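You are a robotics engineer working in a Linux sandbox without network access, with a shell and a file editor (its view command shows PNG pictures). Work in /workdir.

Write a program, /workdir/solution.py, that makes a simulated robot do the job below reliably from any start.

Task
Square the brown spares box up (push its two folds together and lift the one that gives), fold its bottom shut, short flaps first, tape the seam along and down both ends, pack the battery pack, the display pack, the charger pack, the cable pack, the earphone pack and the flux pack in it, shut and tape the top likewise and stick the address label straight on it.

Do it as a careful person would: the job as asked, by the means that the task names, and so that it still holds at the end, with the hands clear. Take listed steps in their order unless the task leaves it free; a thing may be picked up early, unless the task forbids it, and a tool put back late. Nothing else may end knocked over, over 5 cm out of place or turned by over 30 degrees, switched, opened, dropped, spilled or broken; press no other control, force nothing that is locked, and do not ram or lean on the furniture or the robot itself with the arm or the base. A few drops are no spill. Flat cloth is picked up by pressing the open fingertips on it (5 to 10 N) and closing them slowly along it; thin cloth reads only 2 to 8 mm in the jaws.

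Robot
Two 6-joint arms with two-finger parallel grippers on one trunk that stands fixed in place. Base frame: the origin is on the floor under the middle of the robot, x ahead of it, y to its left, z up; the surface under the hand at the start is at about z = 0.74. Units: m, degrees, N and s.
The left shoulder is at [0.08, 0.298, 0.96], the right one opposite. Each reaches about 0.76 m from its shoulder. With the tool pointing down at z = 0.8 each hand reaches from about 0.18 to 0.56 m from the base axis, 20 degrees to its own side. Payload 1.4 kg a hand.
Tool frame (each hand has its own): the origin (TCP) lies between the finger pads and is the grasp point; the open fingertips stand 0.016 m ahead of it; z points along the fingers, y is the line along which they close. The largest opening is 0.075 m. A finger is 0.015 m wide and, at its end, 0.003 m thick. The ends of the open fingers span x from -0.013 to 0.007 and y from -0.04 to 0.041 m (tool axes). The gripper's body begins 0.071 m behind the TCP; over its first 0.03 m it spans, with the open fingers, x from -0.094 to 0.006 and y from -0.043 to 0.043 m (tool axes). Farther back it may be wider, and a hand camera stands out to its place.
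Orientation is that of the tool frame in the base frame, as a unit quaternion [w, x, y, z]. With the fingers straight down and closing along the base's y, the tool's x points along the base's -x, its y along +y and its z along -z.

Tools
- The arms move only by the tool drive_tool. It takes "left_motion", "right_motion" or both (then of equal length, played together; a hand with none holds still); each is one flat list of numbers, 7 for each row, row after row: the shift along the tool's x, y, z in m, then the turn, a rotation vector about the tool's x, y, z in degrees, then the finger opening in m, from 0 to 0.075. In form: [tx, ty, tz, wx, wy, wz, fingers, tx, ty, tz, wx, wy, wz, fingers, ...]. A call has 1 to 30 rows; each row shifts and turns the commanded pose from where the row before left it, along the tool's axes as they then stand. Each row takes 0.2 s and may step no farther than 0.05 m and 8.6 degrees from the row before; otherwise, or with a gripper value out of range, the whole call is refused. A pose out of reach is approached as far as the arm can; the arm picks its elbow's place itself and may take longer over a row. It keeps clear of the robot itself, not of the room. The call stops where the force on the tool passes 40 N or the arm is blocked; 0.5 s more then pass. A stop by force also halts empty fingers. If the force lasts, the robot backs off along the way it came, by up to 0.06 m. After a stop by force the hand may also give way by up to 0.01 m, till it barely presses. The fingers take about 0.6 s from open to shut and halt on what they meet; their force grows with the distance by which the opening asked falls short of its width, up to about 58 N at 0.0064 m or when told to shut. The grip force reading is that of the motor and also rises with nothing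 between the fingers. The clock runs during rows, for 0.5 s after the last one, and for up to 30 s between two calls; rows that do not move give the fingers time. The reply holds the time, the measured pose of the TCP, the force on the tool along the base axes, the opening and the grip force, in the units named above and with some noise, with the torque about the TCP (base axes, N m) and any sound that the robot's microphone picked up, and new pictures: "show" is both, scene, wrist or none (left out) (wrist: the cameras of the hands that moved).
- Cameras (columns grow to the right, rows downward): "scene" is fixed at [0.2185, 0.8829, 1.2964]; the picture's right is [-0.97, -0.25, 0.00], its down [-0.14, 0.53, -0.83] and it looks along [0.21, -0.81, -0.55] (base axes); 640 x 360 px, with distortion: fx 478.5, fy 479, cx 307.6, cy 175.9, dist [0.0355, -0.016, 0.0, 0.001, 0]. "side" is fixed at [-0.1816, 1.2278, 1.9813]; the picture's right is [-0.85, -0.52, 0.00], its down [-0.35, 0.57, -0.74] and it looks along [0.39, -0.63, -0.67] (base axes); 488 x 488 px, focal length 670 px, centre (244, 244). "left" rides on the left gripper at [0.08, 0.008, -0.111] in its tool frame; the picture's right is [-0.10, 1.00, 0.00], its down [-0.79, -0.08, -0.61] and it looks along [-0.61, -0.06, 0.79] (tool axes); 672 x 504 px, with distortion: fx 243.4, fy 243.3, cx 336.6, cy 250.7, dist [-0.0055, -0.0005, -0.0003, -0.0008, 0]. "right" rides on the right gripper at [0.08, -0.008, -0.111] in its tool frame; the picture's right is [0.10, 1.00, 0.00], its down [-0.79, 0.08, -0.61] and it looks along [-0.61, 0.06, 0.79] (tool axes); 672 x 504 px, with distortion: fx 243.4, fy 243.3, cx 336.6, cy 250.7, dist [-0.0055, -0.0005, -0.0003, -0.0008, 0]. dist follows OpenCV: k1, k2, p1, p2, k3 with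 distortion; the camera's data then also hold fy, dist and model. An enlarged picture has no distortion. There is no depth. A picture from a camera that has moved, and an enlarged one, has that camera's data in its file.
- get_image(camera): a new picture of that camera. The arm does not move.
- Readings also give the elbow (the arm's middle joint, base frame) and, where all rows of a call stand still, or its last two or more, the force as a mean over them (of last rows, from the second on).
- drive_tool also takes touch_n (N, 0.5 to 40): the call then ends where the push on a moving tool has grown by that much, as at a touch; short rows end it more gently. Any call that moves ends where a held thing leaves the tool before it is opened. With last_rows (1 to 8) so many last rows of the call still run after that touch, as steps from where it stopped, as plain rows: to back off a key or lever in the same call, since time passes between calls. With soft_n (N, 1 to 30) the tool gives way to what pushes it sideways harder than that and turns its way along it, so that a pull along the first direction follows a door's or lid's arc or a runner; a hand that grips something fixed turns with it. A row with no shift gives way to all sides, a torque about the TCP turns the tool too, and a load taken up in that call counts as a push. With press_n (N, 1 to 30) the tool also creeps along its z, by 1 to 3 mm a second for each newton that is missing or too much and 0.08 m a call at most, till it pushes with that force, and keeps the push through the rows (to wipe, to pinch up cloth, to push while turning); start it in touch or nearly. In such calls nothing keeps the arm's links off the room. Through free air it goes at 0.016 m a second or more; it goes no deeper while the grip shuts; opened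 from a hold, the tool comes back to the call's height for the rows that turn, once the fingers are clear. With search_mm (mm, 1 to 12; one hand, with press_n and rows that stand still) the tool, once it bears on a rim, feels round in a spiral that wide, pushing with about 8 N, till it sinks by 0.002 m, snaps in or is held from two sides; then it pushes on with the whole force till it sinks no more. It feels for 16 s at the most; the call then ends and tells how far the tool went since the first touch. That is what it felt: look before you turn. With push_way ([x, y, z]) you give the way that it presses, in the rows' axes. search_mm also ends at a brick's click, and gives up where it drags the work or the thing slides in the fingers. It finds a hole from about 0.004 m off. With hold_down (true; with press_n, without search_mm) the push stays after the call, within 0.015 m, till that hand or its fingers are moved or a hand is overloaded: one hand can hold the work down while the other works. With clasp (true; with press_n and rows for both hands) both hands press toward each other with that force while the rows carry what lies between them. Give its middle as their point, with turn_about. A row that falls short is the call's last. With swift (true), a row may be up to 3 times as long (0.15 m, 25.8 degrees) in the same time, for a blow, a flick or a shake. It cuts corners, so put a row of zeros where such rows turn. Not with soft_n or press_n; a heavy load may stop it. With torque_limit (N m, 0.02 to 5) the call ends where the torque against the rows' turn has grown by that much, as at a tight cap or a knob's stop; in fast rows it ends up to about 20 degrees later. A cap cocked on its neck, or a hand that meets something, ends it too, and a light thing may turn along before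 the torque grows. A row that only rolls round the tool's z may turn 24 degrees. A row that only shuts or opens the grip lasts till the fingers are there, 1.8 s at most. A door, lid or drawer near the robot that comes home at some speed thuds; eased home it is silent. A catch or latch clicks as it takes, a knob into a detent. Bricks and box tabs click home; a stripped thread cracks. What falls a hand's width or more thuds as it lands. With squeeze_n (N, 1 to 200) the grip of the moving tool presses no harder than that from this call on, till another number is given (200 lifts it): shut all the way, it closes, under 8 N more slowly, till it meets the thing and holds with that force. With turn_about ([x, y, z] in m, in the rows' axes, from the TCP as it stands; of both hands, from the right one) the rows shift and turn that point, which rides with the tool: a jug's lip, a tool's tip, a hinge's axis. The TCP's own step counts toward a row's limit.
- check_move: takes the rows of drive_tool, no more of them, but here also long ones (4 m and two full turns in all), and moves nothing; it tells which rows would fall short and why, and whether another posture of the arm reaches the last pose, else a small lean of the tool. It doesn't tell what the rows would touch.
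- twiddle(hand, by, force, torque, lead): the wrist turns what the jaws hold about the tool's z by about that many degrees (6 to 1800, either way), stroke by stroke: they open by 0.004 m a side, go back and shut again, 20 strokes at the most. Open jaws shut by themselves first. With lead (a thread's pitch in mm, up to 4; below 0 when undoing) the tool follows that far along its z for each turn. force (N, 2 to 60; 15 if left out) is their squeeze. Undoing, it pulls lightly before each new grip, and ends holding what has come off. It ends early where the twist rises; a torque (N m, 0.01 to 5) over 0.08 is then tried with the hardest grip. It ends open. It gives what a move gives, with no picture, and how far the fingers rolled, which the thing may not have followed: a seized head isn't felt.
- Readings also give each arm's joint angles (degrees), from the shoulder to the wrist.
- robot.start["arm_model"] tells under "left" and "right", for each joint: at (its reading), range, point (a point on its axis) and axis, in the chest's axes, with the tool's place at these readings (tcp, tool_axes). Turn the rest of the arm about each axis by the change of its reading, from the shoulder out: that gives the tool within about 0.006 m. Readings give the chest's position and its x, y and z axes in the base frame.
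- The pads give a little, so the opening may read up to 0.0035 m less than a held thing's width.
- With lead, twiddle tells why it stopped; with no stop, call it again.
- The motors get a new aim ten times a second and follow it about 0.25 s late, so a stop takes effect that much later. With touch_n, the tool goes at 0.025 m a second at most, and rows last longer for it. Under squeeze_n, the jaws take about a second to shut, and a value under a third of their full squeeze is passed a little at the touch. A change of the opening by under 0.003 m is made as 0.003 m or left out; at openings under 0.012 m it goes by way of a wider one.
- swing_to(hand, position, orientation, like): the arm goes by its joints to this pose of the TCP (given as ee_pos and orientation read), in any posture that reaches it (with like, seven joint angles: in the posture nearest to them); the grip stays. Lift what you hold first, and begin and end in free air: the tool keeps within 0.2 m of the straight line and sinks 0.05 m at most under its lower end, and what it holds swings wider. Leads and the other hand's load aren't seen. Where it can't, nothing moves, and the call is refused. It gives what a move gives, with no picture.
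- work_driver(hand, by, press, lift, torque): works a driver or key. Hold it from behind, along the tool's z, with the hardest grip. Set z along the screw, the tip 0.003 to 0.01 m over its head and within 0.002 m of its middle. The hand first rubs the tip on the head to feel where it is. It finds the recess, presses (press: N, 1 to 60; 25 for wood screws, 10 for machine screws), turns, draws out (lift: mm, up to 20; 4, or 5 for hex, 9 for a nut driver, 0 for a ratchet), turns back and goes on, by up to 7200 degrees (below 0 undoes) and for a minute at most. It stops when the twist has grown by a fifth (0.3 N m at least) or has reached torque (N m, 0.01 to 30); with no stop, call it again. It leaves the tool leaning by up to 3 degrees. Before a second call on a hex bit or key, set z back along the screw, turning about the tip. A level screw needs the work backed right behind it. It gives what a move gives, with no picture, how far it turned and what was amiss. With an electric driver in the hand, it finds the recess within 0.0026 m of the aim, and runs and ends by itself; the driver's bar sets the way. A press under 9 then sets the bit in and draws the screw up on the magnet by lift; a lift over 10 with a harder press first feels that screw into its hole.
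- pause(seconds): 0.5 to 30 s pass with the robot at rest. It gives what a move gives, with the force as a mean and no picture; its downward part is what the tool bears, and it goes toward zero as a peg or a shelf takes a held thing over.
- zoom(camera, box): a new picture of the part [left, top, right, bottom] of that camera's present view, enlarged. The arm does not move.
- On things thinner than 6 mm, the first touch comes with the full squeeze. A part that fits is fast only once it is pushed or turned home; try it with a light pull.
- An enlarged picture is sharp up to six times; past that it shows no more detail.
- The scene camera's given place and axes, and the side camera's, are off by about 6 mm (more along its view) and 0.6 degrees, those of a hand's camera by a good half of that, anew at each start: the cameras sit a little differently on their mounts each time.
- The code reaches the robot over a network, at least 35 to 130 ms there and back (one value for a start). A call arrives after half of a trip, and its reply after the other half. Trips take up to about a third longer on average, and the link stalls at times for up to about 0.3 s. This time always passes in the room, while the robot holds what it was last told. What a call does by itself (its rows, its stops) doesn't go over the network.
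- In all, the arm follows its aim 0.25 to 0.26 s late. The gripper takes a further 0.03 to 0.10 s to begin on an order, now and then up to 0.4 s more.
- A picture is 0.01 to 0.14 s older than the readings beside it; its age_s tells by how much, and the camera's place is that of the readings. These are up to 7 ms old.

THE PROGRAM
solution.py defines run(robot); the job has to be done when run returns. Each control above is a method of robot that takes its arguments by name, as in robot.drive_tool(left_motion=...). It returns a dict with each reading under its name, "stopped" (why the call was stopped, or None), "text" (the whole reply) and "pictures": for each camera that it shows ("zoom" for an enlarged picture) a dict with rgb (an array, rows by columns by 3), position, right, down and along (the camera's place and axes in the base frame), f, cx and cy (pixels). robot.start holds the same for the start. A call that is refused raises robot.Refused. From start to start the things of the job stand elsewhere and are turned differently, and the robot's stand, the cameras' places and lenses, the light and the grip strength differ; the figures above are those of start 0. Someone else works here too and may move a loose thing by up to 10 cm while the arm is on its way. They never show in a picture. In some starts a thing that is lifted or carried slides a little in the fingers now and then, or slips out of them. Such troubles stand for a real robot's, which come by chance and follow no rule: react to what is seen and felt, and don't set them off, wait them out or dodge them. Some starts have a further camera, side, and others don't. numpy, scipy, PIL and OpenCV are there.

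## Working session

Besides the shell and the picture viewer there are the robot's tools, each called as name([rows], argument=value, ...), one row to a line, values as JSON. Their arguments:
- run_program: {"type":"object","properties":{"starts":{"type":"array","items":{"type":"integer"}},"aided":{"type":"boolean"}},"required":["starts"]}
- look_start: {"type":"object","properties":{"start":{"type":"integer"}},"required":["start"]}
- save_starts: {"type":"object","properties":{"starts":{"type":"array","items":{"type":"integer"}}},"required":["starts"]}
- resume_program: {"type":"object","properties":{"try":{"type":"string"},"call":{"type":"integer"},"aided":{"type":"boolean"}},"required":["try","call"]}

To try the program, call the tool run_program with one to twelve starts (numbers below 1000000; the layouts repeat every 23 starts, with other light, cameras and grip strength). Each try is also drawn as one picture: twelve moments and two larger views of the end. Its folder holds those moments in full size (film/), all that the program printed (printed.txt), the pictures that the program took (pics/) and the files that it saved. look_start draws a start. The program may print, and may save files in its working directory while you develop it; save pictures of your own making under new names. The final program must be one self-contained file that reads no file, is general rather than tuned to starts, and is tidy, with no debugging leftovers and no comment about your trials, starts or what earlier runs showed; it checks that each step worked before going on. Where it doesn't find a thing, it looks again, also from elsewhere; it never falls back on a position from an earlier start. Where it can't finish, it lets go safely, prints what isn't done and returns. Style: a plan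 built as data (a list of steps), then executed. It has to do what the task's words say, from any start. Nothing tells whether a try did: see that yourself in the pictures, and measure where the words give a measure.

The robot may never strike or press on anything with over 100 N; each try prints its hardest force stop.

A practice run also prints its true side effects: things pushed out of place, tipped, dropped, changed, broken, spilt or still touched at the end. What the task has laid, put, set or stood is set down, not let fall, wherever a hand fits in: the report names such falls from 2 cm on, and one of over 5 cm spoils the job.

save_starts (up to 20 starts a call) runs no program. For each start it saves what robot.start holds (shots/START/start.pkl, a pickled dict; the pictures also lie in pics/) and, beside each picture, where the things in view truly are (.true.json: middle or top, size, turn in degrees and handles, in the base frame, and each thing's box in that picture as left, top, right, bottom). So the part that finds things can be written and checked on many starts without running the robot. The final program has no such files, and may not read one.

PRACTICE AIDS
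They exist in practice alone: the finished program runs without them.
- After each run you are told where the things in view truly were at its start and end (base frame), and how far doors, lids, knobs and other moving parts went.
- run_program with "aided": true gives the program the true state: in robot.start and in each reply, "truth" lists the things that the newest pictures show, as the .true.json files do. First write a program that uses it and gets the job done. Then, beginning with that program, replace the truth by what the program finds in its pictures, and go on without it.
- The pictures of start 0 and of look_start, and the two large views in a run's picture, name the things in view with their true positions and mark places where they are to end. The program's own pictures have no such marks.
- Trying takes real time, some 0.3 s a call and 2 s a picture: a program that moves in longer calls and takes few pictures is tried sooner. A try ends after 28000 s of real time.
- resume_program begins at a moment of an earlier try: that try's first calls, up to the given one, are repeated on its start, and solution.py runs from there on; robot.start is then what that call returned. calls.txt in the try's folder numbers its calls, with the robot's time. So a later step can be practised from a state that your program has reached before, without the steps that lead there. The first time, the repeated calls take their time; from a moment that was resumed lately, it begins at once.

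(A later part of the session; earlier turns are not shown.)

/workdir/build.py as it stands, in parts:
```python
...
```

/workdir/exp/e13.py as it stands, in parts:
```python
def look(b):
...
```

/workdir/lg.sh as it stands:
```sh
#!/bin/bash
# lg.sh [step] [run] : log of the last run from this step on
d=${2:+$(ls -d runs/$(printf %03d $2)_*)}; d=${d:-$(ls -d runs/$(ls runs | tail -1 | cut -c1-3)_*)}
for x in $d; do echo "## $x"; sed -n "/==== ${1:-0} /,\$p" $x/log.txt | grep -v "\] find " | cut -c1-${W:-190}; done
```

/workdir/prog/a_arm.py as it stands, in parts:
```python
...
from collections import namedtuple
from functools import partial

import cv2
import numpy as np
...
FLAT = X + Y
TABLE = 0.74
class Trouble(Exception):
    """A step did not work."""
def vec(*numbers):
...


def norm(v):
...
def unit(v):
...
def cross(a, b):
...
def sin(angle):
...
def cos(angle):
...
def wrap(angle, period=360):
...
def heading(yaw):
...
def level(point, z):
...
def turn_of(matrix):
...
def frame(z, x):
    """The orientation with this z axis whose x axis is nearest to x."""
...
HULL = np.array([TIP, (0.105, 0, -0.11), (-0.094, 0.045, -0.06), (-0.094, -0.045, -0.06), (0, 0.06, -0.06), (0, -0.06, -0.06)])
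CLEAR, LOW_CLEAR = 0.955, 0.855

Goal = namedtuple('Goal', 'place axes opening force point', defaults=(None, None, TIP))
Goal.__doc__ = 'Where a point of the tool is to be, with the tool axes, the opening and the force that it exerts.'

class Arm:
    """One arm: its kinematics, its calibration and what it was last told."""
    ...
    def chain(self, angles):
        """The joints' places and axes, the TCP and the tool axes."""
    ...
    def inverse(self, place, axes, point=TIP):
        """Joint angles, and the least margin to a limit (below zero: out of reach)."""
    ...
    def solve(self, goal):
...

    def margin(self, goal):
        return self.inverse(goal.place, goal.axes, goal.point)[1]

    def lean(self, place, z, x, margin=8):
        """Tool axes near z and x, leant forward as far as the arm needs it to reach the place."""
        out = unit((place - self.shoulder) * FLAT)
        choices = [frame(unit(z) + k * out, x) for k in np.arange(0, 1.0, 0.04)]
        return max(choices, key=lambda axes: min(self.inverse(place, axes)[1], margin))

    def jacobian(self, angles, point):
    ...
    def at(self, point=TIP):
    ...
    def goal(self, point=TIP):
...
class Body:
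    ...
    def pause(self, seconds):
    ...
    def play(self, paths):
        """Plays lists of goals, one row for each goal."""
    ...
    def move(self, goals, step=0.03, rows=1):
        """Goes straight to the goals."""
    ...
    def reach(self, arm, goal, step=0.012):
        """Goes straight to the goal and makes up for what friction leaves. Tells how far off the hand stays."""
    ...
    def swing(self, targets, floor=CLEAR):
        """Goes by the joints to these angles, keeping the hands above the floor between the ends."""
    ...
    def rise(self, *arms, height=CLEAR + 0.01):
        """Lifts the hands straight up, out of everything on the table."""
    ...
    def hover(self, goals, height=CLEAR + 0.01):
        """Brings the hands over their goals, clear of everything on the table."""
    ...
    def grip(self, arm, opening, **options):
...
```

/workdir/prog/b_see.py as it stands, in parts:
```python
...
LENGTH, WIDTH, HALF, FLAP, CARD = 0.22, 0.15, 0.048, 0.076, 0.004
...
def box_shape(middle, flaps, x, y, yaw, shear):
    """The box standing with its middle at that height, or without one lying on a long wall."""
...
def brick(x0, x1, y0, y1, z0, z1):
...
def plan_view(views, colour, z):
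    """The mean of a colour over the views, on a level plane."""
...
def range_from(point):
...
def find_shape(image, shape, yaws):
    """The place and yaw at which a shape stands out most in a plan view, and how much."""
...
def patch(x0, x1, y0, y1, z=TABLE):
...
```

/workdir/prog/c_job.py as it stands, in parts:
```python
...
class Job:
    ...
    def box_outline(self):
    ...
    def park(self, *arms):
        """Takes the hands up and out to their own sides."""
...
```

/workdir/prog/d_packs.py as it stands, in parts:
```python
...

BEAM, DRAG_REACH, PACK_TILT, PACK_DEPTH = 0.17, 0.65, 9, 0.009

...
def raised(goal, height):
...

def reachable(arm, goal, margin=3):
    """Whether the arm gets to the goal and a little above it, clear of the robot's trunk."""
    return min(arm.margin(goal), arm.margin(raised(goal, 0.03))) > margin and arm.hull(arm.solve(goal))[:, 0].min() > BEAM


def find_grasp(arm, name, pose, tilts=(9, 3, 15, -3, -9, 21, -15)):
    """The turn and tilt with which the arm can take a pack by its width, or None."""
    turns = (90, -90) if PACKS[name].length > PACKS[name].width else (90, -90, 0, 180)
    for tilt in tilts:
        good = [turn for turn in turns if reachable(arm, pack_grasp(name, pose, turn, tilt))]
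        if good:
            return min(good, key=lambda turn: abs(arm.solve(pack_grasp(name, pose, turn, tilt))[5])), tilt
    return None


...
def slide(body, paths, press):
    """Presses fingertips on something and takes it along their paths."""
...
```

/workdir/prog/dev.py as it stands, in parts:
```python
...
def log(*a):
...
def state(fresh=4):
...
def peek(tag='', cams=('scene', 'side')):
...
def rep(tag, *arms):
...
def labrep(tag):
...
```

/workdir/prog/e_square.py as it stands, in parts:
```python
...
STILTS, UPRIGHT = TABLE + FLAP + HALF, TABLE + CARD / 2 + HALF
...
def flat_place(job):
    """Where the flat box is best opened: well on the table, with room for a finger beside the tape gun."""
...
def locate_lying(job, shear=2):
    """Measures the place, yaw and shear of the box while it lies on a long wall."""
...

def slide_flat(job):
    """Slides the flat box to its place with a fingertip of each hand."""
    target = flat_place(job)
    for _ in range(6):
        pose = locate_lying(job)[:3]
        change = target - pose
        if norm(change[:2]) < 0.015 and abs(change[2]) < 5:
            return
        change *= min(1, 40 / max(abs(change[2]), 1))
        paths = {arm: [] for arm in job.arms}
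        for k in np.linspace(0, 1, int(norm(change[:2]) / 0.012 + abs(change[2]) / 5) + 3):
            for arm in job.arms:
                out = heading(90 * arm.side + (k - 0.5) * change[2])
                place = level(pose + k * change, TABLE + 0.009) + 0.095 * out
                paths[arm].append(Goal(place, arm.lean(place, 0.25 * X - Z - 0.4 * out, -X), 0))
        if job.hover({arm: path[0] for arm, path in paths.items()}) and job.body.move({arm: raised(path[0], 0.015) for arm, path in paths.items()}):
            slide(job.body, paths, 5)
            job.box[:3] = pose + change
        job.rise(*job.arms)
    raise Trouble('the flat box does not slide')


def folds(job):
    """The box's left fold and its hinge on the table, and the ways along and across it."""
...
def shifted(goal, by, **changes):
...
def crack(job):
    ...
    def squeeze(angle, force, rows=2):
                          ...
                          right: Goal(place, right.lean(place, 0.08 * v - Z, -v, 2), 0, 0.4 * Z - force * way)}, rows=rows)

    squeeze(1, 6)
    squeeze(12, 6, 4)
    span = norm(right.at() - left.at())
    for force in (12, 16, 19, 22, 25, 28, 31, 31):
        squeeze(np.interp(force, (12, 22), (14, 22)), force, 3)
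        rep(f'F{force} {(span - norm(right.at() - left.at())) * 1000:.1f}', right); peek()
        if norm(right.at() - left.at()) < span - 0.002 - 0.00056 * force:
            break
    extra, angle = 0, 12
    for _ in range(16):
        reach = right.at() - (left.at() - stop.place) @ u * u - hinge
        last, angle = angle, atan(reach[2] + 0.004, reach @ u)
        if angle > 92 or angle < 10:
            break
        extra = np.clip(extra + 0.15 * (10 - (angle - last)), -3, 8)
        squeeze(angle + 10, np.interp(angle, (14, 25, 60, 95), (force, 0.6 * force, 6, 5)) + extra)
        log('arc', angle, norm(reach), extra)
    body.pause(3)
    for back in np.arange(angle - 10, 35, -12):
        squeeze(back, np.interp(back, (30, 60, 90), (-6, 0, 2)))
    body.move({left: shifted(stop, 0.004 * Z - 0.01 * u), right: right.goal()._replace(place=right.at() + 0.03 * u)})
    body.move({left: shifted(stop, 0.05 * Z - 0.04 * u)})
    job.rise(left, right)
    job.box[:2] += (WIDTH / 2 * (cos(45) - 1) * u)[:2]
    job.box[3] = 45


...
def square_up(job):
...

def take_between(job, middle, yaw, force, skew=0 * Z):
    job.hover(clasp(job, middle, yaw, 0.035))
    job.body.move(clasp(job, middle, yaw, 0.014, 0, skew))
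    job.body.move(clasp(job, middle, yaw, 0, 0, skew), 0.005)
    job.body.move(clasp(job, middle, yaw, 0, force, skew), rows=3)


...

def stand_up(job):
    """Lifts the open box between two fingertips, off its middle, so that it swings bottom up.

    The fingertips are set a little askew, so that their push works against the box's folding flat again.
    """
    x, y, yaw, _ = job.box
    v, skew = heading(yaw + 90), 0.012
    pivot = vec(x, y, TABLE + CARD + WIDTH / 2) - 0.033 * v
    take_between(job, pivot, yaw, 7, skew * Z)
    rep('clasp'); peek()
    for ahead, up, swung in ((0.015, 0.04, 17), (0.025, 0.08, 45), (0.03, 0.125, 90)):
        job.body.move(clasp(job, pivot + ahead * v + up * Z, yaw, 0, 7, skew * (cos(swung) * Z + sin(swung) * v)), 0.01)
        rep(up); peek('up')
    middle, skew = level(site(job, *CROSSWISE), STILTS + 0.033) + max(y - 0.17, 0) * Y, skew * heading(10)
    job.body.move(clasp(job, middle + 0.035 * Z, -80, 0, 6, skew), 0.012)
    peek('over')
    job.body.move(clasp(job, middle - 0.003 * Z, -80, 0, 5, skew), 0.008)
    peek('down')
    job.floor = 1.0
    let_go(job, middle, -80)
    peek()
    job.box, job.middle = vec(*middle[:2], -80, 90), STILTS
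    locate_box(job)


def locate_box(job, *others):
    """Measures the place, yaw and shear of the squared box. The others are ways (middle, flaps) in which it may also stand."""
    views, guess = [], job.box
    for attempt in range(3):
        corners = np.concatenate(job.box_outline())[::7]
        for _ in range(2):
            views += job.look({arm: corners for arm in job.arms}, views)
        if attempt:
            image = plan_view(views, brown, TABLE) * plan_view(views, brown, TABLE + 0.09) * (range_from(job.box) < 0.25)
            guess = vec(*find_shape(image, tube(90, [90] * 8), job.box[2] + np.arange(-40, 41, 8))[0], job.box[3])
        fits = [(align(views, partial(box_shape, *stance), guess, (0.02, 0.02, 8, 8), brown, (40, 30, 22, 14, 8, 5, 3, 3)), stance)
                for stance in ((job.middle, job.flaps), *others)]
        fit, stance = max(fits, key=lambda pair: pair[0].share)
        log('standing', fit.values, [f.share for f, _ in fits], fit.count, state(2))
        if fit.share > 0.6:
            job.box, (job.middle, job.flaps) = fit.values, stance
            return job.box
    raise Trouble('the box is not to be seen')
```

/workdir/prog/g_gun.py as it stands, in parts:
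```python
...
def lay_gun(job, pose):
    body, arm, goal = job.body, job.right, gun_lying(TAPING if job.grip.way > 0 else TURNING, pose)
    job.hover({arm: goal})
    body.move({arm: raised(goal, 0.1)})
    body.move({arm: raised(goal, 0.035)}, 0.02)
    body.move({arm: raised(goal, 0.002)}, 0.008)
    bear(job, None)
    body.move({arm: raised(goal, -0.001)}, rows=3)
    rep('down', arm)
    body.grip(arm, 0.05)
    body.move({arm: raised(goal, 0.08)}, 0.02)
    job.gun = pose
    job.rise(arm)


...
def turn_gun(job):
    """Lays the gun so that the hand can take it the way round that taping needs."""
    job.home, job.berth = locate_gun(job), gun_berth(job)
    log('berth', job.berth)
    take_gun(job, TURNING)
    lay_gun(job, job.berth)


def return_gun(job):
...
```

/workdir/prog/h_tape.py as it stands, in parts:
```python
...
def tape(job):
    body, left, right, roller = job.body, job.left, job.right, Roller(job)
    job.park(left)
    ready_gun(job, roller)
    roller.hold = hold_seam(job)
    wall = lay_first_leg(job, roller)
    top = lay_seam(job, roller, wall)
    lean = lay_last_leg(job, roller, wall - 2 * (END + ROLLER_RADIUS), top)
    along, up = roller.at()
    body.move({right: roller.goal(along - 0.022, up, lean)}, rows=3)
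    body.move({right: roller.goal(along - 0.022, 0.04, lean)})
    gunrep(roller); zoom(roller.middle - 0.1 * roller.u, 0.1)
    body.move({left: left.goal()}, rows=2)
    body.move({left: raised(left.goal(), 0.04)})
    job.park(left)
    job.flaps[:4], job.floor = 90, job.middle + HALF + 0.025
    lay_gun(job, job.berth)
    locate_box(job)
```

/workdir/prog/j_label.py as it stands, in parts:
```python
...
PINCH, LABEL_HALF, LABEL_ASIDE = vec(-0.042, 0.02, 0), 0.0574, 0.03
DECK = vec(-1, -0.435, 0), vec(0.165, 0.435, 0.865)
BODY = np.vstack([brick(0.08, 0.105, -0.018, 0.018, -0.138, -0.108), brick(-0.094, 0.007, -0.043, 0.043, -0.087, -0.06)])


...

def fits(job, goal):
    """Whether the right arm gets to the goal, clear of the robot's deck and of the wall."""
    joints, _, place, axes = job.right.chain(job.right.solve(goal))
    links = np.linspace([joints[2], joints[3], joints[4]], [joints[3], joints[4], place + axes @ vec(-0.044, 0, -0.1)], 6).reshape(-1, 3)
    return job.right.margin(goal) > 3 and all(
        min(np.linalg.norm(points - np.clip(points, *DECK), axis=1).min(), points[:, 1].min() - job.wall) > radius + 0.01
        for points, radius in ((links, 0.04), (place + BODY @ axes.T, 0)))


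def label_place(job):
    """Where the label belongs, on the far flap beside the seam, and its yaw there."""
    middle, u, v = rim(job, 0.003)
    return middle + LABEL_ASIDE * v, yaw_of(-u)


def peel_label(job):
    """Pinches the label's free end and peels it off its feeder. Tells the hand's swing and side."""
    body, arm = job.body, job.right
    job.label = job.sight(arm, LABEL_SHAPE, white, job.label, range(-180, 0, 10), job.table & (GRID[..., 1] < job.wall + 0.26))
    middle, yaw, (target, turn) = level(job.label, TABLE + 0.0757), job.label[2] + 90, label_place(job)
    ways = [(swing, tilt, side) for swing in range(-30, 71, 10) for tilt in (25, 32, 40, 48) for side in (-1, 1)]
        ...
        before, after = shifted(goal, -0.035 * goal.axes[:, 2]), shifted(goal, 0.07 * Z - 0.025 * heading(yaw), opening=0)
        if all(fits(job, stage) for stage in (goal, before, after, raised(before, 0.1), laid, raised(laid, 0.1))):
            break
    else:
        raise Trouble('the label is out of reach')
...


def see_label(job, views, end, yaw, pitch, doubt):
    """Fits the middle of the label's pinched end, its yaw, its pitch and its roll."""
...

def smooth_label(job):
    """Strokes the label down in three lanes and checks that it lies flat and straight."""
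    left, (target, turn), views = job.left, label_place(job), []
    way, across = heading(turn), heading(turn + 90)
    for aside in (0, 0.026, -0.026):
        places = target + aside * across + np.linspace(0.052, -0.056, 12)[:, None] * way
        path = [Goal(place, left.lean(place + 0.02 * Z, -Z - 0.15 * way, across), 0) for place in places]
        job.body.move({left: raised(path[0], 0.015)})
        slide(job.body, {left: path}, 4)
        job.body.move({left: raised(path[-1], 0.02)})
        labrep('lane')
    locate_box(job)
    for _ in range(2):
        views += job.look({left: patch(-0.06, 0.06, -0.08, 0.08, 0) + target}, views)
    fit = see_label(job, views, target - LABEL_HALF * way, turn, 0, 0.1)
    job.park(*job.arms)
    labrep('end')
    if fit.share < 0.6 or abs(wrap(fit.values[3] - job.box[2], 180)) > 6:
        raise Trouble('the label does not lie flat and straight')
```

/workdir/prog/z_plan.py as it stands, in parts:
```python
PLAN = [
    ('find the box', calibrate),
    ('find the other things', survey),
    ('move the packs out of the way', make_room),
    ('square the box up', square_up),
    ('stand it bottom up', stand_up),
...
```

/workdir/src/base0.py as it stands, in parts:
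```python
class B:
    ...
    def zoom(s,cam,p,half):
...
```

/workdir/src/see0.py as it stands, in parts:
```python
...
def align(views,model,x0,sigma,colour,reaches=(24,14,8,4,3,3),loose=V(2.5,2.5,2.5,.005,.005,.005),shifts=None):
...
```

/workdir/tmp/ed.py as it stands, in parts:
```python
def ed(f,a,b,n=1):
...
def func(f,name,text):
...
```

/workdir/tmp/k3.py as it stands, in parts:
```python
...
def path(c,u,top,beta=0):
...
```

```bash
cd /workdir
python3 - <<'E'
exec(open('tmp/ed.py').read())
ed('a_arm.py',"CLEAR, LOW_CLEAR = 0.955, 0.855\n","""CLEAR, LOW_CLEAR = 0.955, 0.855
DECK = vec(-1, -0.435, 0), vec(0.165, 0.435, 0.865)
HOUSING = np.array([*product((0.08, 0.105), (-0.018, 0.018), (-0.138, -0.108)), *product((-0.094, 0.007), (-0.043, 0.043), (-0.087, -0.06))])
""")
ed('a_arm.py',"from functools import partial\n","from functools import partial\nfrom itertools import product\n")
ed('a_arm.py','''    def margin(self, goal):
        return self.inverse(goal.place, goal.axes, goal.point)[1]
''','''    def margin(self, goal, wall=-1.0):
        """The degrees to a joint's limit or the millimetres to spare from the robot's deck and the wall, whichever are fewest."""
        angles, margin = self.inverse(goal.place, goal.axes, goal.point)
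        if margin > 0:
            joints, _, place, axes = self.chain(angles)
            links = np.linspace(joints[2:5], [*joints[3:5], place + axes @ vec(-0.044, 0, -0.1)], 5).reshape(-1, 3)
            for points, radius in ((links, 0.05), (place + HOUSING @ axes.T, 0.012)):
                room = min(np.linalg.norm(points - np.clip(points, *DECK), axis=1).min(), points[:, 1].min() - wall)
                margin = min(margin, (room - radius) * 1000)
        return margin
''')
ed('a_arm.py','''        """Tool axes near z and x, leant forward as far as the arm needs it to reach the place."""
        out = unit((place - self.shoulder) * FLAT)
        choices = [frame(unit(z) + k * out, x) for k in np.arange(0, 1.0, 0.04)]
        return max(choices, key=lambda axes: min(self.inverse(place, axes)[1], margin))
''','''        """Tool axes near z and x, leant as far as the arm needs it to reach the place: forward, or back if it is near."""
        out, choices = (place - self.shoulder) * FLAT, []
        way = -X if norm(out) < 0.3 or (place[0] < 0.25 and norm(out) < 0.43) else unit(out)
        for k in np.arange(0, 1.0, 0.04):
            axes = frame(unit(z) + k * way, x)
            choices.append((self.margin(Goal(place, axes)), -k, axes))
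            if choices[-1][0] >= margin:
                break
        return max(choices)[2]
''')
ed('d_packs.py',"BEAM, DRAG_REACH, PACK_TILT, PACK_DEPTH = 0.17, 0.65, 9, 0.009","DRAG_REACH, PACK_TILT, PACK_DEPTH = 0.65, 9, 0.009")
func('d_packs.py','reachable','''
def reachable(arm, goal, margin=3):
    """Whether the arm gets to the goal and a little above it."""
    return arm.margin(goal) > margin and arm.margin(raised(goal, 0.03)) > margin
''')
ed('d_packs.py',"tilts=(9, 3, 15, -3, -9, 21, -15))","tilts=(9, 3, 15, -3, -9, 21, -15, 27, -21))")
ed('j_label.py','''DECK = vec(-1, -0.435, 0), vec(0.165, 0.435, 0.865)
BODY = np.vstack([brick(0.08, 0.105, -0.018, 0.018, -0.138, -0.108), brick(-0.094, 0.007, -0.043, 0.043, -0.087, -0.06)])
''','')
s=open('prog/j_label.py').read(); a=s.index('def fits('); b=s.index('def label_place'); open('prog/j_label.py','w').write(s[:a]+s[b:])
ed('j_label.py',"all(fits(job, stage) for","all(arm.margin(stage, job.wall) > 3 for")
ed('e_square.py','''        if norm(right.at() - left.at()) < span - 0.002 - 0.00056 * force:
            break
    extra, angle = 0, 12
    for _ in range(16):''','''        given = norm(right.at() - left.at()) < span + 0.0013 - 0.00056 * force
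        if given:
            break
    extra, angle = 0, 12
    for _ in range(16 * given):''')
ed('e_square.py','''    body.pause(3)
    for back in np.arange(angle - 10, 35, -12):
        squeeze(back, np.interp(back, (30, 60, 90), (-6, 0, 2)))''','''    body.pause(3)
    for back in np.arange(angle - 10, 35, -12) if given else (3,):
        squeeze(back, np.interp(back, (3, 30, 60, 90), (3, -6, 0, 2)))''')
func('e_square.py','slide_flat','''
def slide_flat(job):
    """Slides the flat box to its place with a fingertip of each hand, aiming past it since the fingers give."""
    target = flat_place(job)
    for attempt in range(8):
        pose = locate_lying(job)[:3]
        change = target - pose
        if norm(change[:2]) < 0.012 + 0.002 * attempt and abs(change[2]) < 4 + attempt:
            return
        change *= min(1, 40 / max(abs(change[2]), 1))
        change += np.clip(0.6 * change, (-0.008, -0.008, -4), (0.008, 0.008, 4))
        paths = {arm: [] for arm in job.arms}
        for k in np.linspace(0, 1, int(norm(change[:2]) / 0.012 + abs(change[2]) / 5) + 3):
            for arm in job.arms:
                out = heading(90 * arm.side + (k - 0.5) * change[2])
                place = level(pose + k * change, TABLE + 0.009) + 0.095 * out
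                paths[arm].append(Goal(place, arm.lean(place, 0.25 * X - Z - 0.4 * out, -X), 0))
        if job.hover({arm: path[0] for arm, path in paths.items()}) and job.body.move({arm: raised(path[0], 0.015) for arm, path in paths.items()}):
            slide(job.body, paths, 5 + attempt / 2)
            job.box[:3] = pose + change
        job.rise(*job.arms)
    raise Trouble('the flat box does not slide')
''')
func('e_square.py','clasp','''
def clasp(job, middle, yaw, gap=0.0, force=0.0):
    """Goals for the two shut hands against the end walls."""
    u, goals = heading(yaw), {}
    for arm in job.arms:
        inward = arm.side * u
        place = middle - (LENGTH / 2 + CARD + gap) * inward
        goals[arm] = Goal(place, arm.lean(place, 0.68 * inward - 0.7 * Z + 0.22 * cross(Z, u), cross(u, Z)), 0, force * inward)
    return goals
''')
func('e_square.py','take_between','''
def take_between(job, middle, yaw, force):
    job.hover(clasp(job, middle, yaw, 0.035))
    job.body.move(clasp(job, middle, yaw, 0.014))
    job.body.move(clasp(job, middle, yaw), 0.005)
    job.body.move(clasp(job, middle, yaw, 0, force), rows=3)
''')
func('e_square.py','stand_up','''
def raising(job, target, dip, along, swing, rows):
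    """Goals for a hand that takes the upper flap at the near end and tips the box up onto its far end at the target.

    The hand begins dipped so far below level, so far along the flap's edge, and swung so far in the flap's plane.
    """
    start, end = level(job.box, 0) - HALF * heading(job.box[2] + 90), level(target, 0) + (WIDTH + CARD) / 2 * heading(target[2] + 90)
    goals = []
    for k in np.linspace(0, 1, rows):
        pitch, u = dip + (88 - dip) * k, heading(job.box[2] + (target[2] - job.box[2]) * k)
        v, height = cross(Z, u), (2 * HALF + FLAP) * sin(90 * k) + (WIDTH + 1.5 * CARD) * cos(90 * k) + 0.012 * sin(180 * k)
        hinge, inward = level(start + (end - start) * k, TABLE + height) + along * u, cos(pitch) * v - sin(pitch) * Z
        axes = frame(cos(swing) * inward + sin(swing) * u, -u)
        if not goals:
            goals = [Goal(hinge - FLAP * v + 0.014 * cross(u, inward) + depth * inward, axes, 0.06) for depth in (-0.02, 0.024)]
        goals.append(Goal(hinge - 0.05 * inward, axes, 0))
    return goals


def plan_raising(job):
    """The place and the goals for tipping the box up, with the flattest hand that the left arm can manage."""
    ways = product((0.06, 0.1, 0.14), (20, 27, 34, 41, 48), (0, 0.03, -0.03, 0.06, -0.06), range(-10, 41, 10))
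    for y, *grasp in sorted(ways, key=lambda way: 200 * way[0] + way[1] + 150 * abs(way[2]) + abs(way[3]) / 10):
        target = vec(max(job.edge + 0.1, 0.37), y, -80)
        if all(job.left.margin(goal) > 3 for goal in raising(job, target, *grasp, 4)):
            log('raising', y, grasp)
            return target, raising(job, target, *grasp, 22)
    raise Trouble('the flap of the box is out of reach')


def stand_up(job):
    """Pinches the upper bottom flap and tips the open box up by it."""
    body, left = job.body, job.left
    for _ in range(4):
        target, (before, inside, *path) = plan_raising(job)
        job.park(job.right)
        job.rise(left)
        left.opening = before.opening
        if body.swing({left: left.solve(raised(before, 0.06))}, 0.92) and body.reach(left, before) < 0.01 and body.reach(left, inside) < 0.01:
            zoom(inside.place, 0.12)
            for k, opening in ((0.3, 0.045), (0.6, 0.03), (0.9, 0.016), (1, 0)):
                body.play({left: [shifted(inside, k * (path[0].place - inside.place), opening=opening)]})
            rep('pinched', left); peek(); zoom(inside.place, 0.12)
            if all((body.play({left: part}), peek('up'))[0] for part in (path[:8], path[8:15], path[15:])):
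                job.box[:3], job.middle = target, STILTS
            rep('stood', left)
        job.floor = 1.0
        body.grip(left, 0.04)
        body.move({left: shifted(left.goal(), -0.05 * left.axes[:, 2])}, 0.015)
        locate_box(job, (STILTS if job.middle is None else None, job.flaps))
        if job.middle == STILTS:
            return
        if job.box[3] < 84:
            square_up(job)
    raise Trouble('the box does not stand up')
''')
func('e_square.py','locate_box','''
def locate_box(job, *others):
    """Measures the place, yaw and shear of the squared box. The others are ways (middle, flaps) in which it may also stand."""
    views, stances = [], ((job.middle, job.flaps), *others)
    for arm in job.arms:
        arm.opening = 0
    for attempt in range(4):
        corners, guesses = np.concatenate(job.box_outline())[::7], [job.box] * len(stances)
        for _ in range(2):
            views += job.look({arm: corners if attempt < 2 else patch(0.2, 0.7, -0.3, 0.3) for arm in job.arms}, views)
        if attempt:
            image = plan_view(views, brown, TABLE) * plan_view(views, brown, TABLE + 0.09) * (range_from(job.box) < 0.35)
            yaws = job.box[2] + np.arange(-5, 6) * 8 if attempt == 1 else range(-140, 40, 8)
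            guesses = [vec(*find_shape(image, [np.concatenate(box_shape(*stance, 0, 0, 0, 90))], yaws)[0], 90) for stance in stances]
        fits = [(align(views, partial(box_shape, *stance), guess, (0.02, 0.02, 8, 8), brown, (40, 30, 22, 14, 8, 5, 3, 3)), stance)
                for stance, guess in zip(stances, guesses)]
        fit, stance = max(fits, key=lambda pair: pair[0].share)
        log('standing', fit.values, [f.share for f, _ in fits], fit.count, state(2))
        if fit.share > 0.6:
            job.box, (job.middle, job.flaps) = fit.values, stance
            return job.box
    raise Trouble('the box is not to be seen')
''')
ed('e_square.py','''    for arm in job.arms:
        arm.opening = 0
    for attempt in range(4):''','''    for attempt in range(4):''')
ed('e_square.py','''        body.move({left: shifted(left.goal(), -0.05 * left.axes[:, 2])}, 0.015)
''','''        body.move({left: shifted(left.goal(), -0.05 * left.axes[:, 2])}, 0.015)
        left.opening = 0
''')
ed('h_tape.py','''    job.flaps[:4], job.floor = 90, job.middle + HALF + 0.025
    lay_gun(job, job.berth)
''','''    lay_gun(job, job.berth)
    job.flaps[:4], job.floor = 90, job.middle + HALF + 0.03
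''')
ed('g_gun.py','''    body.move({arm: raised(goal, 0.035)}, 0.02)
    body.move({arm: raised(goal, 0.002)}, 0.008)
''','''    body.move({arm: raised(goal, 0.035)}, 0.02)
    rep('over', arm)
    body.move({arm: raised(goal, 0.002)}, 0.008)
    rep('low', arm)
''')
func('j_label.py','smooth_label','''
def smooth_label(job):
    """Dabs the label down all over and checks that it lies flat and straight."""
    left, (target, turn), views = job.left, label_place(job), []
    way, across = heading(turn), heading(turn + 90)
    for aside, ahead in ((0, -1), (0.026, 1), (-0.026, -1)):
        places = target + aside * across + ahead * np.linspace(-0.048, 0.048, 6)[:, None] * way
        dabs = [Goal(place, left.lean(place + 0.02 * Z, -Z - 0.15 * way, across), 0) for place in places]
        job.body.move({left: raised(dabs[0], 0.015)})
        job.body.play({left: [raised(dab, height)._replace(force=-force * Z) for dab in dabs
                              for height, force in ((0.014, 0), (0.004, 0), (0, 5), (0, 7), (0, 7), (0.004, 0), (0.014, 0))]})
        labrep('lane')
    locate_box(job)
    target, turn = label_place(job)
    for _ in range(2):
        views += job.look({left: patch(-0.06, 0.06, -0.08, 0.08, 0) + target}, views)
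    fit = see_label(job, views, target - LABEL_HALF * heading(turn), turn, 0, 0.1)
    job.park(*job.arms)
    labrep('end')
    if fit.share < 0.6 or abs(wrap(fit.values[3] - job.box[2], 180)) > 6:
        raise Trouble('the label does not lie flat and straight')
''')
E
grep -n "BEAM\|fits(" prog/*.py; ./build.py -l 6 && echo ok; df -h /workdir | tail -1
```

```text
ok
/dev/vda        252G  2.9G   79G   4% /
```

run_program(starts=[9,4], aided=true)

```text
start 9: the program ran to its end; ended at 296 s after 201 calls; force stops 0; side effects: so carton left bottom is still touched; so carton right bottom is still touched; so carton back bottom is still touched; picture: runs/082_start9/film.png
truly, at the start (base frame, m): brown spares box middle [0.521, 0.133, 0.742], turned -98.0 degrees; battery pack middle [0.43, 0.491, 0.751], turned -145.0 degrees; brown spares box inside top [0.479, 0.139, 0.818], turned -98.0 degrees; display pack middle [0.71, 0.351, 0.752], turned -107.0 degrees; charger pack middle [0.708, 0.2, 0.758], turned -112.0 degrees; cable pack middle [0.598, 0.474, 0.754], turned 77.0 degrees; earphone pack middle [0.55, 0.312, 0.755], turned 124.0 degrees; flux pack middle [0.502, 0.407, 0.756], turned 96.0 degrees; address label middle [0.657, -0.348, 0.815], turned -91.0 degrees; brown spares box back bottom flap middle [0.414, -0.003, 0.751], turned to 0.0 degrees (shut 90.0, open 0.0); brown spares box right bottom flap middle [0.412, -0.038, 0.744], turned to -0.0 degrees (shut 90.0, open 0.0); brown spares box back wall middle [0.499, -0.015, 0.751], turned to 178.0 degrees (shut 90.0, open 0.0); brown spares box front bottom flap middle [0.436, 0.146, 0.742], turned to 0.0 degrees (shut 90.0, open 0.0); brown spares box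 left bottom flap middle [0.445, 0.18, 0.748], turned to 0.0 degrees (shut 90.0, open 0.0); red tape gun middle [0.514, -0.197, 0.769], turned 1.0 degrees; brown spares box back top flap middle [0.584, -0.028, 0.751], turned to 0.0 degrees (shut 90.0, open 0.0)
truly, at the end (base frame, m): brown spares box middle [0.372, 0.08, 0.864], turned -83.0 degrees; battery pack middle [0.43, 0.491, 0.751], turned -145.0 degrees; brown spares box inside top [0.448, 0.09, 0.906], turned -83.0 degrees; display pack middle [0.71, 0.351, 0.752], turned -107.0 degrees; charger pack middle [0.647, 0.291, 0.758], turned -104.0 degrees; cable pack middle [0.598, 0.474, 0.754], turned 77.0 degrees; earphone pack middle [0.557, 0.32, 0.755], turned 127.0 degrees; flux pack middle [0.502, 0.407, 0.756], turned 96.0 degrees; address label middle [0.657, -0.348, 0.815], turned -91.0 degrees; brown spares box left bottom flap middle [0.436, 0.181, 0.874], turned to 154.6 degrees (shut 90.0, open 0.0); brown spares box right bottom flap middle [0.46, 0.013, 0.898], turned to 105.0 degrees (shut 90.0, open 0.0); brown spares box left wall middle [0.434, 0.198, 0.864], turned to 87.3 degrees (shut 90.0, open 0.0); brown spares box right wall middle [0.463, -0.024, 0.864], turned to 87.3 degrees (shut 90.0, open 0.0); brown spares box back bottom flap middle [0.526, 0.093, 0.95], turned to -1.4 degrees (shut 90.0, open 0.0); brown spares box left top flap middle [0.434, 0.198, 0.781], turned to 0.3 degrees (shut 90.0, open 0.0); brown spares box back wall middle [0.525, 0.093, 0.864], turned to 92.7 degrees (shut 90.0, open 0.0)
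truly, parts that move: brown spares box back bottom flap turns from 90 (shut) to 0 (open) degrees: 0 at the start, -15 to 6.7 on the way, -1.4 at the end; brown spares box right bottom flap turns from 90 (shut) to 0 (open) degrees: -0 at the start, -0 to 105 on the way, 105 at the end; brown spares box back wall turns from 90 (shut) to 0 (open) degrees: 178 at the start, 45 to 178 on the way, 92.7 at the end; brown spares box front bottom flap turns from 90 (shut) to 0 (open) degrees: 0 at the start, -2.7 to 0.7 on the way, -1.5 at the end; brown spares box left bottom flap turns from 90 (shut) to 0 (open) degrees: 0 at the start, 0 to 154.6 on the way, 154.6 at the end; brown spares box back top flap turns from 90 (shut) to 0 (open) degrees: 0 at the start, 0 to 0.1 on the way, 0.1 at the end; brown spares box right wall turns from 90 (shut) to 0 (open) degrees: 2 at the start, 2 to 135 on the way, 87.3 at the end; brown spares box left wall turns from 90 (shut) to 0 (open) degrees: 2 at the start, 2 to 135 on the way, 87.3 at the end
TROUBLE a short flap is jammed

start 4: the program ran to its end; ended at 358 s after 224 calls; force stops 0; side effects: none; picture: runs/082_start4/film.png
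truly, at the start (base frame, m): brown spares box middle [0.382, 0.133, 0.742], turned -104.0 degrees; battery pack middle [0.545, 0.422, 0.751], turned -47.0 degrees; brown spares box inside top [0.341, 0.143, 0.818], turned -104.0 degrees; display pack middle [0.347, 0.518, 0.752], turned -171.0 degrees; charger pack middle [0.456, 0.303, 0.758], turned 53.0 degrees; cable pack middle [0.412, 0.406, 0.754], turned -86.0 degrees; earphone pack middle [0.24, 0.371, 0.755], turned 69.0 degrees; flux pack middle [0.331, 0.329, 0.756], turned -90.0 degrees; address label middle [0.613, -0.255, 0.815], turned -118.0 degrees; brown spares box back bottom flap middle [0.262, 0.007, 0.751], turned to 0.0 degrees (shut 90.0, open 0.0); brown spares box back wall middle [0.346, -0.013, 0.751], turned to 178.0 degrees (shut 90.0, open 0.0); brown spares box front bottom flap middle [0.298, 0.153, 0.742], turned to 0.0 degrees (shut 90.0, open 0.0); brown spares box left bottom flap middle [0.31, 0.186, 0.748], turned to 0.0 degrees (shut 90.0, open 0.0); brown spares box back top flap middle [0.43, -0.034, 0.751], turned to 0.0 degrees (shut 90.0, open 0.0); brown spares box left wall middle [0.39, 0.167, 0.748], turned to 2.0 degrees (shut 90.0, open 0.0); brown spares box front top flap middle [0.466, 0.112, 0.742], turned to 0.0 degrees (shut 90.0, open 0.0)
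truly, at the end (base frame, m): brown spares box middle [0.356, 0.149, 0.742], turned -86.0 degrees; battery pack middle [0.545, 0.422, 0.751], turned -47.0 degrees; brown spares box inside top [0.314, 0.145, 0.818], turned -86.0 degrees; display pack middle [0.347, 0.518, 0.752], turned -171.0 degrees; charger pack middle [0.31, 0.424, 0.758], turned 176.0 degrees; cable pack middle [0.412, 0.406, 0.754], turned -86.0 degrees; earphone pack middle [0.24, 0.371, 0.755], turned 69.0 degrees; flux pack middle [0.253, 0.494, 0.756], turned 16.0 degrees; address label middle [0.613, -0.255, 0.815], turned -118.0 degrees; brown spares box back top flap middle [0.442, 0.157, 0.895], turned to -0.0 degrees (shut 90.0, open 0.0); brown spares box back wall middle [0.356, 0.151, 0.895], turned to 89.3 degrees (shut 90.0, open 0.0); brown spares box left top flap middle [0.43, 0.267, 0.819], turned to 0.0 degrees (shut 90.0, open 0.0); brown spares box right wall middle [0.365, 0.038, 0.819], turned to 90.7 degrees (shut 90.0, open 0.0); brown spares box back bottom flap middle [0.27, 0.144, 0.894], turned to 1.6 degrees (shut 90.0, open 0.0); brown spares box left wall middle [0.348, 0.261, 0.819], turned to 90.7 degrees (shut 90.0, open 0.0); red tape gun middle [0.366, -0.208, 0.769], turned -3.0 degrees
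truly, parts that move: brown spares box back bottom flap turns from 90 (shut) to 0 (open) degrees: 0 at the start, 0 to 1.6 on the way, 1.6 at the end; brown spares box back wall turns from 90 (shut) to 0 (open) degrees: 178 at the start, 45 to 178 on the way, 89.3 at the end; brown spares box front bottom flap turns from 90 (shut) to 0 (open) degrees: 0 at the start, 0 to 0.9 on the way, 0.9 at the end; brown spares box left bottom flap turns from 90 (shut) to 0 (open) degrees: 0 at the start, 0 to 0 on the way, 0 at the end; brown spares box back top flap turns from 90 (shut) to 0 (open) degrees: 0 at the start, 0 to 0 on the way, -0 at the end; brown spares box left wall turns from 90 (shut) to 0 (open) degrees: 2 at the start, 2 to 135 on the way, 90.7 at the end; brown spares box front top flap turns from 90 (shut) to 0 (open) degrees: 0 at the start, 0 to 0 on the way, 0 at the end; brown spares box left top flap turns from 90 (shut) to 0 (open) degrees: 0 at the start, 0 to 0 on the way, 0 at the end
TROUBLE the box does not stand up
```

```bash
cd /workdir && W=170 ./lg.sh 4 | head -60; python3 tmp/p.py 82:9 3 420 zoom
```

```text
## runs/082_start4
[172] ==== 4 stand it bottom up  clock 273.9
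[172] raising 0.06 (20 0 10)
[186] standing [0.3622 0.151 -85.66 92.78] (0.9585 0.1758) 416 T: c= front=[0.356, 0.149, 0.742] yaw=-86.0 tilt=0 th=[92.4] 
[186] raising 0.06 (20 0 10)
[198] standing [0.3629 0.1499 -85.6 91.87] (0.9311 0.1832) 419 T: c= front=[0.356, 0.149, 0.742] yaw=-86.0 tilt=0 th=[91.7] 
[198] raising 0.06 (20 0 10)
[210] standing [0.3627 0.1489 -85.63 91.31] (0.9519 0.1972) 416 T: c= front=[0.356, 0.149, 0.742] yaw=-86.0 tilt=0 th=[91.1] 
[210] raising 0.06 (20 0 10)
[222] standing [0.3632 0.1484 -85.57 90.73] (0.9495 0.1867) 432 T: c= front=[0.356, 0.149, 0.742] yaw=-86.0 tilt=0 th=[90.7] 
[222] TROUBLE the box does not stand up
[224]  T: c= front=[0.356, 0.149, 0.742] yaw=-86.0 tilt=0 th=[90.7] 
## runs/082_start9
[152] ==== 4 stand it bottom up  clock 243.1
[152] raising 0.06 (27 0.03 30)
[165] pinched l tip [0.332 0.092 0.932] e [3 -5 14] F (0.1 -0.8 -1.7) g 0.0029
[167]  T: c= front=[0.411, 0.13, 0.751] yaw=-90.0 tilt=7 th=[88.2] KB=-15
[171] up T: c= front=[0.368, 0.115, 0.814] yaw=-86.0 tilt=38 th=[86.4] KB=-8
[174] up T: c= front=[0.353, 0.092, 0.849] yaw=-83.0 tilt=62 th=[84.8] KB=-5
[177] up T: c=[0.4493 0.08488 0.864] front=[0.37, 0.091, 0.864] yaw=-80.0 tilt=90 th=[74.7] KB=7
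[177] stood l tip [0.529 0.042 0.976] e [13 -1 14] F (-3.4 1.3 0.9) g 0.0029
[178] REACH left stand_up move 3 4 -7 [23 48 28 85 66 -54]
[186] standing [0.4511 0.08696 -80.7 77.82] (0.7635 0.2293) 381 T: c=[0.4446 0.08789 0.864] front=[0.366, 0.092, 0.864] yaw=-81.0 tilt=90 th=[77.4] 
[186] done T: c=[0.4446 0.08789 0.864] front=[0.366, 0.092, 0.864] yaw=-81.0 tilt=90 th=[77.4]  cpu 1.054
[186] ==== 5 fold the short bottom flaps  clock 281.9
[190] before T: c=[0.4446 0.08789 0.864] front=[0.366, 0.092, 0.864] yaw=-81.0 tilt=90 th=[77.4] 
[191] (54.55 52.34) l tip [0.44 0.151 0.94] e [-2 -7 -4] F (-0.5 3.5 6.5) g 0
[191] (54.55 52.34) r tip [0.467 0.024 0.943] e [1 7 -1] F (-0.5 -5.2 5.4) g 0
[193]  T: c=[0.4442 0.08524 0.864] front=[0.367, 0.081, 0.864] yaw=-82.0 tilt=90 th=[85.0] FB=-3 KB=-3 LB=54 RB=56
[194] (106.8 89.81) l tip [0.443 0.146 0.893] e [-1 -2 -11] F (2.1 -1.6 4.4) g 0
[194] (106.8 89.81) r tip [0.465 0.029 0.908] e [1 2 4] F (3.3 2.6 9.9) g 0
[196]  T: c=[0.4428 0.08501 0.864] front=[0.366, 0.079, 0.864] yaw=-83.0 tilt=90 th=[87.4] LB=110 RB=95
[197] (151.5 100) l tip [0.438 0.173 0.866] e [-2 4 -7] F (1.8 -7.1 5.3) g 0
[197] (151.5 100) r tip [0.475 0.023 0.9] e [8 17 28] F (1.1 8 11.8) g 0
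[199]  T: c=[0.4489 0.08588 0.864] front=[0.372, 0.08, 0.864] yaw=-83.0 tilt=90 th=[87.3] LB=155 RB=104
[199] TROUBLE a short flap is jammed
[201]  T: c=[0.4489 0.08588 0.864] front=[0.372, 0.08, 0.864] yaw=-83.0 tilt=90 th=[87.3] LB=155 RB=105
87 3
```

```bash
cd /workdir && python3 - <<'E'
exec(open('tmp/off.py').read().split("SURVEYS")[0])
class J: pass
j=J(); j.box=vec(0.3622,0.151,-85.66,92); j.edge=0.192; j.left=Arm('left',1)
for grasp in ((20,0,10),(27,0,20),(34,0,20)):
  for g in raising(j,vec(0.37,0.06,-80),*grasp,4)[:3]:
    a=j.left.solve(g); P=j.left.chain(a); print(a.round(),round(j.left.margin(g)),np.array(P[0][2:]).round(3).tolist(), (P[2]+P[3]@vec(0.09,0,-0.12)).round(3))
E
ls runs/082_start4/film
```

```text
[ 93.  -7. 153.  25. 160.  -6.] 18 [[0.061, 0.314, 1.222], [0.051, 0.127, 1.053], [0.05, 0.116, 0.98], [0.05, 0.116, 0.98]] [0.105 0.244 0.956]
[ 80.  -8. 164. -13. 155. -37.] 11 [[0.057, 0.318, 1.221], [0.084, 0.163, 1.023], [0.091, 0.119, 0.965], [0.091, 0.119, 0.965]] [0.146 0.247 0.941]
[ 80. -12. 162.  -9. 154. -38.] 13 [[0.054, 0.335, 1.218], [0.085, 0.164, 1.035], [0.093, 0.119, 0.977], [0.093, 0.119, 0.977]] [0.148 0.247 0.954]
[ 90. -29. 163.  13. 149. -27.] 12 [[0.06, 0.407, 1.191], [0.06, 0.189, 1.064], [0.06, 0.149, 1.002], [0.06, 0.149, 1.002]] [0.131 0.265 0.962]
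[ 75. -25. 170. -15. 140. -46.] 5 [[0.037, 0.387, 1.2], [0.085, 0.206, 1.031], [0.099, 0.152, 0.982], [0.099, 0.152, 0.982]] [0.17  0.268 0.942]
[ 74. -31. 167.  -6. 139. -48.] 8 [[0.028, 0.411, 1.186], [0.087, 0.207, 1.051], [0.103, 0.152, 1.003], [0.103, 0.152, 1.003]] [0.174 0.268 0.963]
[ 85. -33. 159.  19. 141. -28.] 16 [[0.048, 0.423, 1.181], [0.07, 0.192, 1.084], [0.074, 0.15, 1.023], [0.074, 0.15, 1.023]] [0.14  0.266 0.973]
[ 71. -28. 166.  -3. 132. -43.] 9 [[0.026, 0.4, 1.192], [0.094, 0.203, 1.051], [0.111, 0.153, 0.998], [0.111, 0.153, 0.998]] [0.176 0.268 0.948]
[ 69. -34. 161.   6. 130. -46.] 14 [[0.013, 0.419, 1.178], [0.098, 0.204, 1.079], [0.117, 0.153, 1.028], [0.117, 0.153, 1.028]] [0.183 0.269 0.978]
00_0s.png
01_34s.png
02_56s.png
03_92s.png
04_118s.png
05_154s.png
06_187s.png
07_205s.png
08_243s.png
09_264s.png
10_316s.png
11_358s.png
```

View /workdir/tmp/m.png

```text
The path /workdir/tmp/m.png does not exist. Please provide a valid path.
```

```bash
cd /workdir && cat > tmp/x.py <<'E'
def probe(job):
    job.box=vec(0.37,0.15,-87,92); L=job.left; k=0
    for bx,by in ((0.36,0.15),(0.39,0.15),(0.39,0.21),(0.39,0.07)):
      job.box[:2]=bx,by
      for grasp in product((20,34,48),(0,),(10,25,40)):
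        g=raising(job,vec(0.37,0.06,-80),*grasp,4)[0]
        if L.margin(g)<2: continue
        J,_,q,b=L.chain(L.solve(g)); p,a=L.chain(L.sent)[2:]
        r=job.body.robot.check_move(left_motion=[*(a.T@(q-p)),*turn_of(a.T@b),0.06])
        H=q+HOUSING@b.T
        log((bx,by),grasp,'cam',round(1000*np.linalg.norm(H-J[1],axis=1).min()),'wrist',J[3].round(3),r['text'][:420] if k<2 else r['text'][-130:]); k+=1
PLAN[:]=[('probe',probe)]
E
./build.py tmp/x.py
```

```text
(no output)
```

run_program(starts=[4], aided=true)

```text
start 4: the program ran to its end; ended at 2 s after 26 calls; force stops 0; side effects: none; picture: runs/083_start4/film.png
truly, at the start (base frame, m): brown spares box middle [0.382, 0.133, 0.742], turned -104.0 degrees; battery pack middle [0.545, 0.422, 0.751], turned -47.0 degrees; brown spares box inside top [0.341, 0.143, 0.818], turned -104.0 degrees; display pack middle [0.347, 0.518, 0.752], turned -171.0 degrees; charger pack middle [0.456, 0.303, 0.758], turned 53.0 degrees; cable pack middle [0.412, 0.406, 0.754], turned -86.0 degrees; earphone pack middle [0.24, 0.371, 0.755], turned 69.0 degrees; flux pack middle [0.331, 0.329, 0.756], turned -90.0 degrees; address label middle [0.613, -0.255, 0.815], turned -118.0 degrees; brown spares box back bottom flap middle [0.262, 0.007, 0.751], turned to 0.0 degrees (shut 90.0, open 0.0); brown spares box back wall middle [0.346, -0.013, 0.751], turned to 178.0 degrees (shut 90.0, open 0.0); brown spares box front bottom flap middle [0.298, 0.153, 0.742], turned to 0.0 degrees (shut 90.0, open 0.0); brown spares box left bottom flap middle [0.31, 0.186, 0.748], turned to 0.0 degrees (shut 90.0, open 0.0); brown spares box back top flap middle [0.43, -0.034, 0.751], turned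 to 0.0 degrees (shut 90.0, open 0.0); brown spares box left wall middle [0.39, 0.167, 0.748], turned to 2.0 degrees (shut 90.0, open 0.0); brown spares box front top flap middle [0.466, 0.112, 0.742], turned to 0.0 degrees (shut 90.0, open 0.0)
truly, at the end (base frame, m): brown spares box middle [0.382, 0.133, 0.742], turned -104.0 degrees; battery pack middle [0.545, 0.422, 0.751], turned -47.0 degrees; brown spares box inside top [0.341, 0.143, 0.818], turned -104.0 degrees; display pack middle [0.347, 0.518, 0.752], turned -171.0 degrees; charger pack middle [0.456, 0.303, 0.758], turned 53.0 degrees; cable pack middle [0.412, 0.406, 0.754], turned -86.0 degrees; earphone pack middle [0.24, 0.371, 0.755], turned 69.0 degrees; flux pack middle [0.331, 0.329, 0.756], turned -90.0 degrees; address label middle [0.613, -0.255, 0.815], turned -118.0 degrees; brown spares box back bottom flap middle [0.262, 0.007, 0.751], turned to 0.0 degrees (shut 90.0, open 0.0); brown spares box back wall middle [0.346, -0.013, 0.751], turned to 178.0 degrees (shut 90.0, open 0.0); brown spares box front bottom flap middle [0.298, 0.153, 0.742], turned to 0.0 degrees (shut 90.0, open 0.0); brown spares box left bottom flap middle [0.31, 0.186, 0.748], turned to 0.0 degrees (shut 90.0, open 0.0); brown spares box back top flap middle [0.43, -0.034, 0.751], turned to 0.0 degrees (shut 90.0, open 0.0); brown spares box left wall middle [0.39, 0.167, 0.748], turned to 2.0 degrees (shut 90.0, open 0.0); brown spares box front top flap middle [0.466, 0.112, 0.742], turned to 0.0 degrees (shut 90.0, open 0.0)
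truly, parts that move: brown spares box back bottom flap turns from 90 (shut) to 0 (open) degrees: 0 at the start, 0 to 0 on the way, 0 at the end; brown spares box back wall turns from 90 (shut) to 0 (open) degrees: 178 at the start, 178 to 178 on the way, 178 at the end; brown spares box front bottom flap turns from 90 (shut) to 0 (open) degrees: 0 at the start, 0 to 0 on the way, 0 at the end; brown spares box left bottom flap turns from 90 (shut) to 0 (open) degrees: 0 at the start, 0 to 0 on the way, 0 at the end; brown spares box back top flap turns from 90 (shut) to 0 (open) degrees: 0 at the start, 0 to 0 on the way, 0 at the end; brown spares box left wall turns from 90 (shut) to 0 (open) degrees: 2 at the start, 2 to 2 on the way, 2 at the end; brown spares box front top flap turns from 90 (shut) to 0 (open) degrees: 0 at the start, 0 to 0 on the way, 0 at the end
```

```bash
cd /workdir && head -c 5000 runs/083_start4/log.txt
```

```text
[0] ==== 0 probe  clock 0
[0] (0.36 0.15) (20 0 10) cam 33 wrist [0.048 0.134 1.053] left hand would fall short: row 1 (row 1: the arm would meet the robot's body; short by 0.134 m and 62.0 degrees; no clear posture reaches the last pose from here; it does with the tool turned by [2.0, 15.0, -1.0] degrees about the base axes)
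[0] (0.36 0.15) (34 0 10) cam 45 wrist [0.071 0.147 1.093] every row is in reach
[0] (0.36 0.15) (34 0 25) cam 61 wrist [0.068 0.222 1.076] every row is in reach
[0] (0.36 0.15) (48 0 10) cam 76 wrist [0.101 0.153 1.127] every row is in reach
[0] (0.36 0.15) (48 0 25) cam 80 wrist [0.091 0.22 1.113] every row is in reach
[0] (0.36 0.15) (48 0 40) cam 97 wrist [0.081 0.27 1.087] every row is in reach
[0] (0.39 0.15) (20 0 10) cam 56 wrist [0.073 0.161 1.042]  (row 1: the arm would meet the robot's body; short by 0.089 m and 42.0 degrees; another posture of the arm reaches the last pose)
[0] (0.39 0.15) (34 0 10) cam 69 wrist [0.094 0.16 1.087] every row is in reach
[0] (0.39 0.15) (34 0 25) cam 86 wrist [0.085 0.226 1.069] every row is in reach
[0] (0.39 0.15) (48 0 10) cam 99 wrist [0.124 0.158 1.124] every row is in reach
[0] (0.39 0.15) (48 0 25) cam 105 wrist [0.111 0.218 1.11] every row is in reach
[0] (0.39 0.15) (48 0 40) cam 123 wrist [0.102 0.262 1.087] every row is in reach
[0] (0.39 0.21) (20 0 10) cam 54 wrist [0.071 0.226 1.039] every row is in reach
[0] (0.39 0.21) (34 0 10) cam 68 wrist [0.088 0.225 1.083] every row is in reach
[0] (0.39 0.21) (34 0 25) cam 96 wrist [0.07 0.284 1.063] every row is in reach
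[0] (0.39 0.21) (48 0 10) cam 97 wrist [0.115 0.219 1.121] every row is in reach
[0] (0.39 0.21) (48 0 25) cam 101 wrist [0.097 0.269 1.107] every row is in reach
[0] (0.39 0.21) (48 0 40) cam 102 wrist [0.092 0.293 1.093] every row is in reach
[0] (0.39 0.07) (20 0 10) cam 109 wrist [0.075 0.078 1.045] ow 1 (row 1: the arm would meet the other arm; short by 0.09 m and 32.0 degrees; another posture of the arm reaches the last pose)
[0] (0.39 0.07) (20 0 25) cam 110 wrist [0.073 0.152 1.021] every row is in reach
[0] (0.39 0.07) (34 0 10) cam 116 wrist [0.098 0.075 1.09] w 1 (row 1: the arm would meet the other arm; short by 0.101 m and 33.0 degrees; another posture of the arm reaches the last pose)
[0] (0.39 0.07) (34 0 25) cam 114 wrist [0.092 0.145 1.073] every row is in reach
[0] (0.39 0.07) (34 0 40) cam 134 wrist [0.093 0.201 1.048] every row is in reach
[0] (0.39 0.07) (48 0 10) cam 136 wrist [0.13 0.074 1.127]  no clear posture reaches the last pose from here; it does with the tool turned by [-1.0, -15.0, 2.0] degrees about the base axes)
[0] (0.39 0.07) (48 0 25) cam 128 wrist [0.121 0.14 1.113] every row is in reach
[0] (0.39 0.07) (48 0 40) cam 142 wrist [0.118 0.194 1.088] every row is in reach
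[0] done T: c= front=[0.382, 0.133, 0.742] yaw=-104.0 tilt=0 th=[2.0]  cpu 0.05404
```

```bash
cd /workdir && python3 tmp/p.py 82:9 3 420 zoom
```

```text
87 3
```

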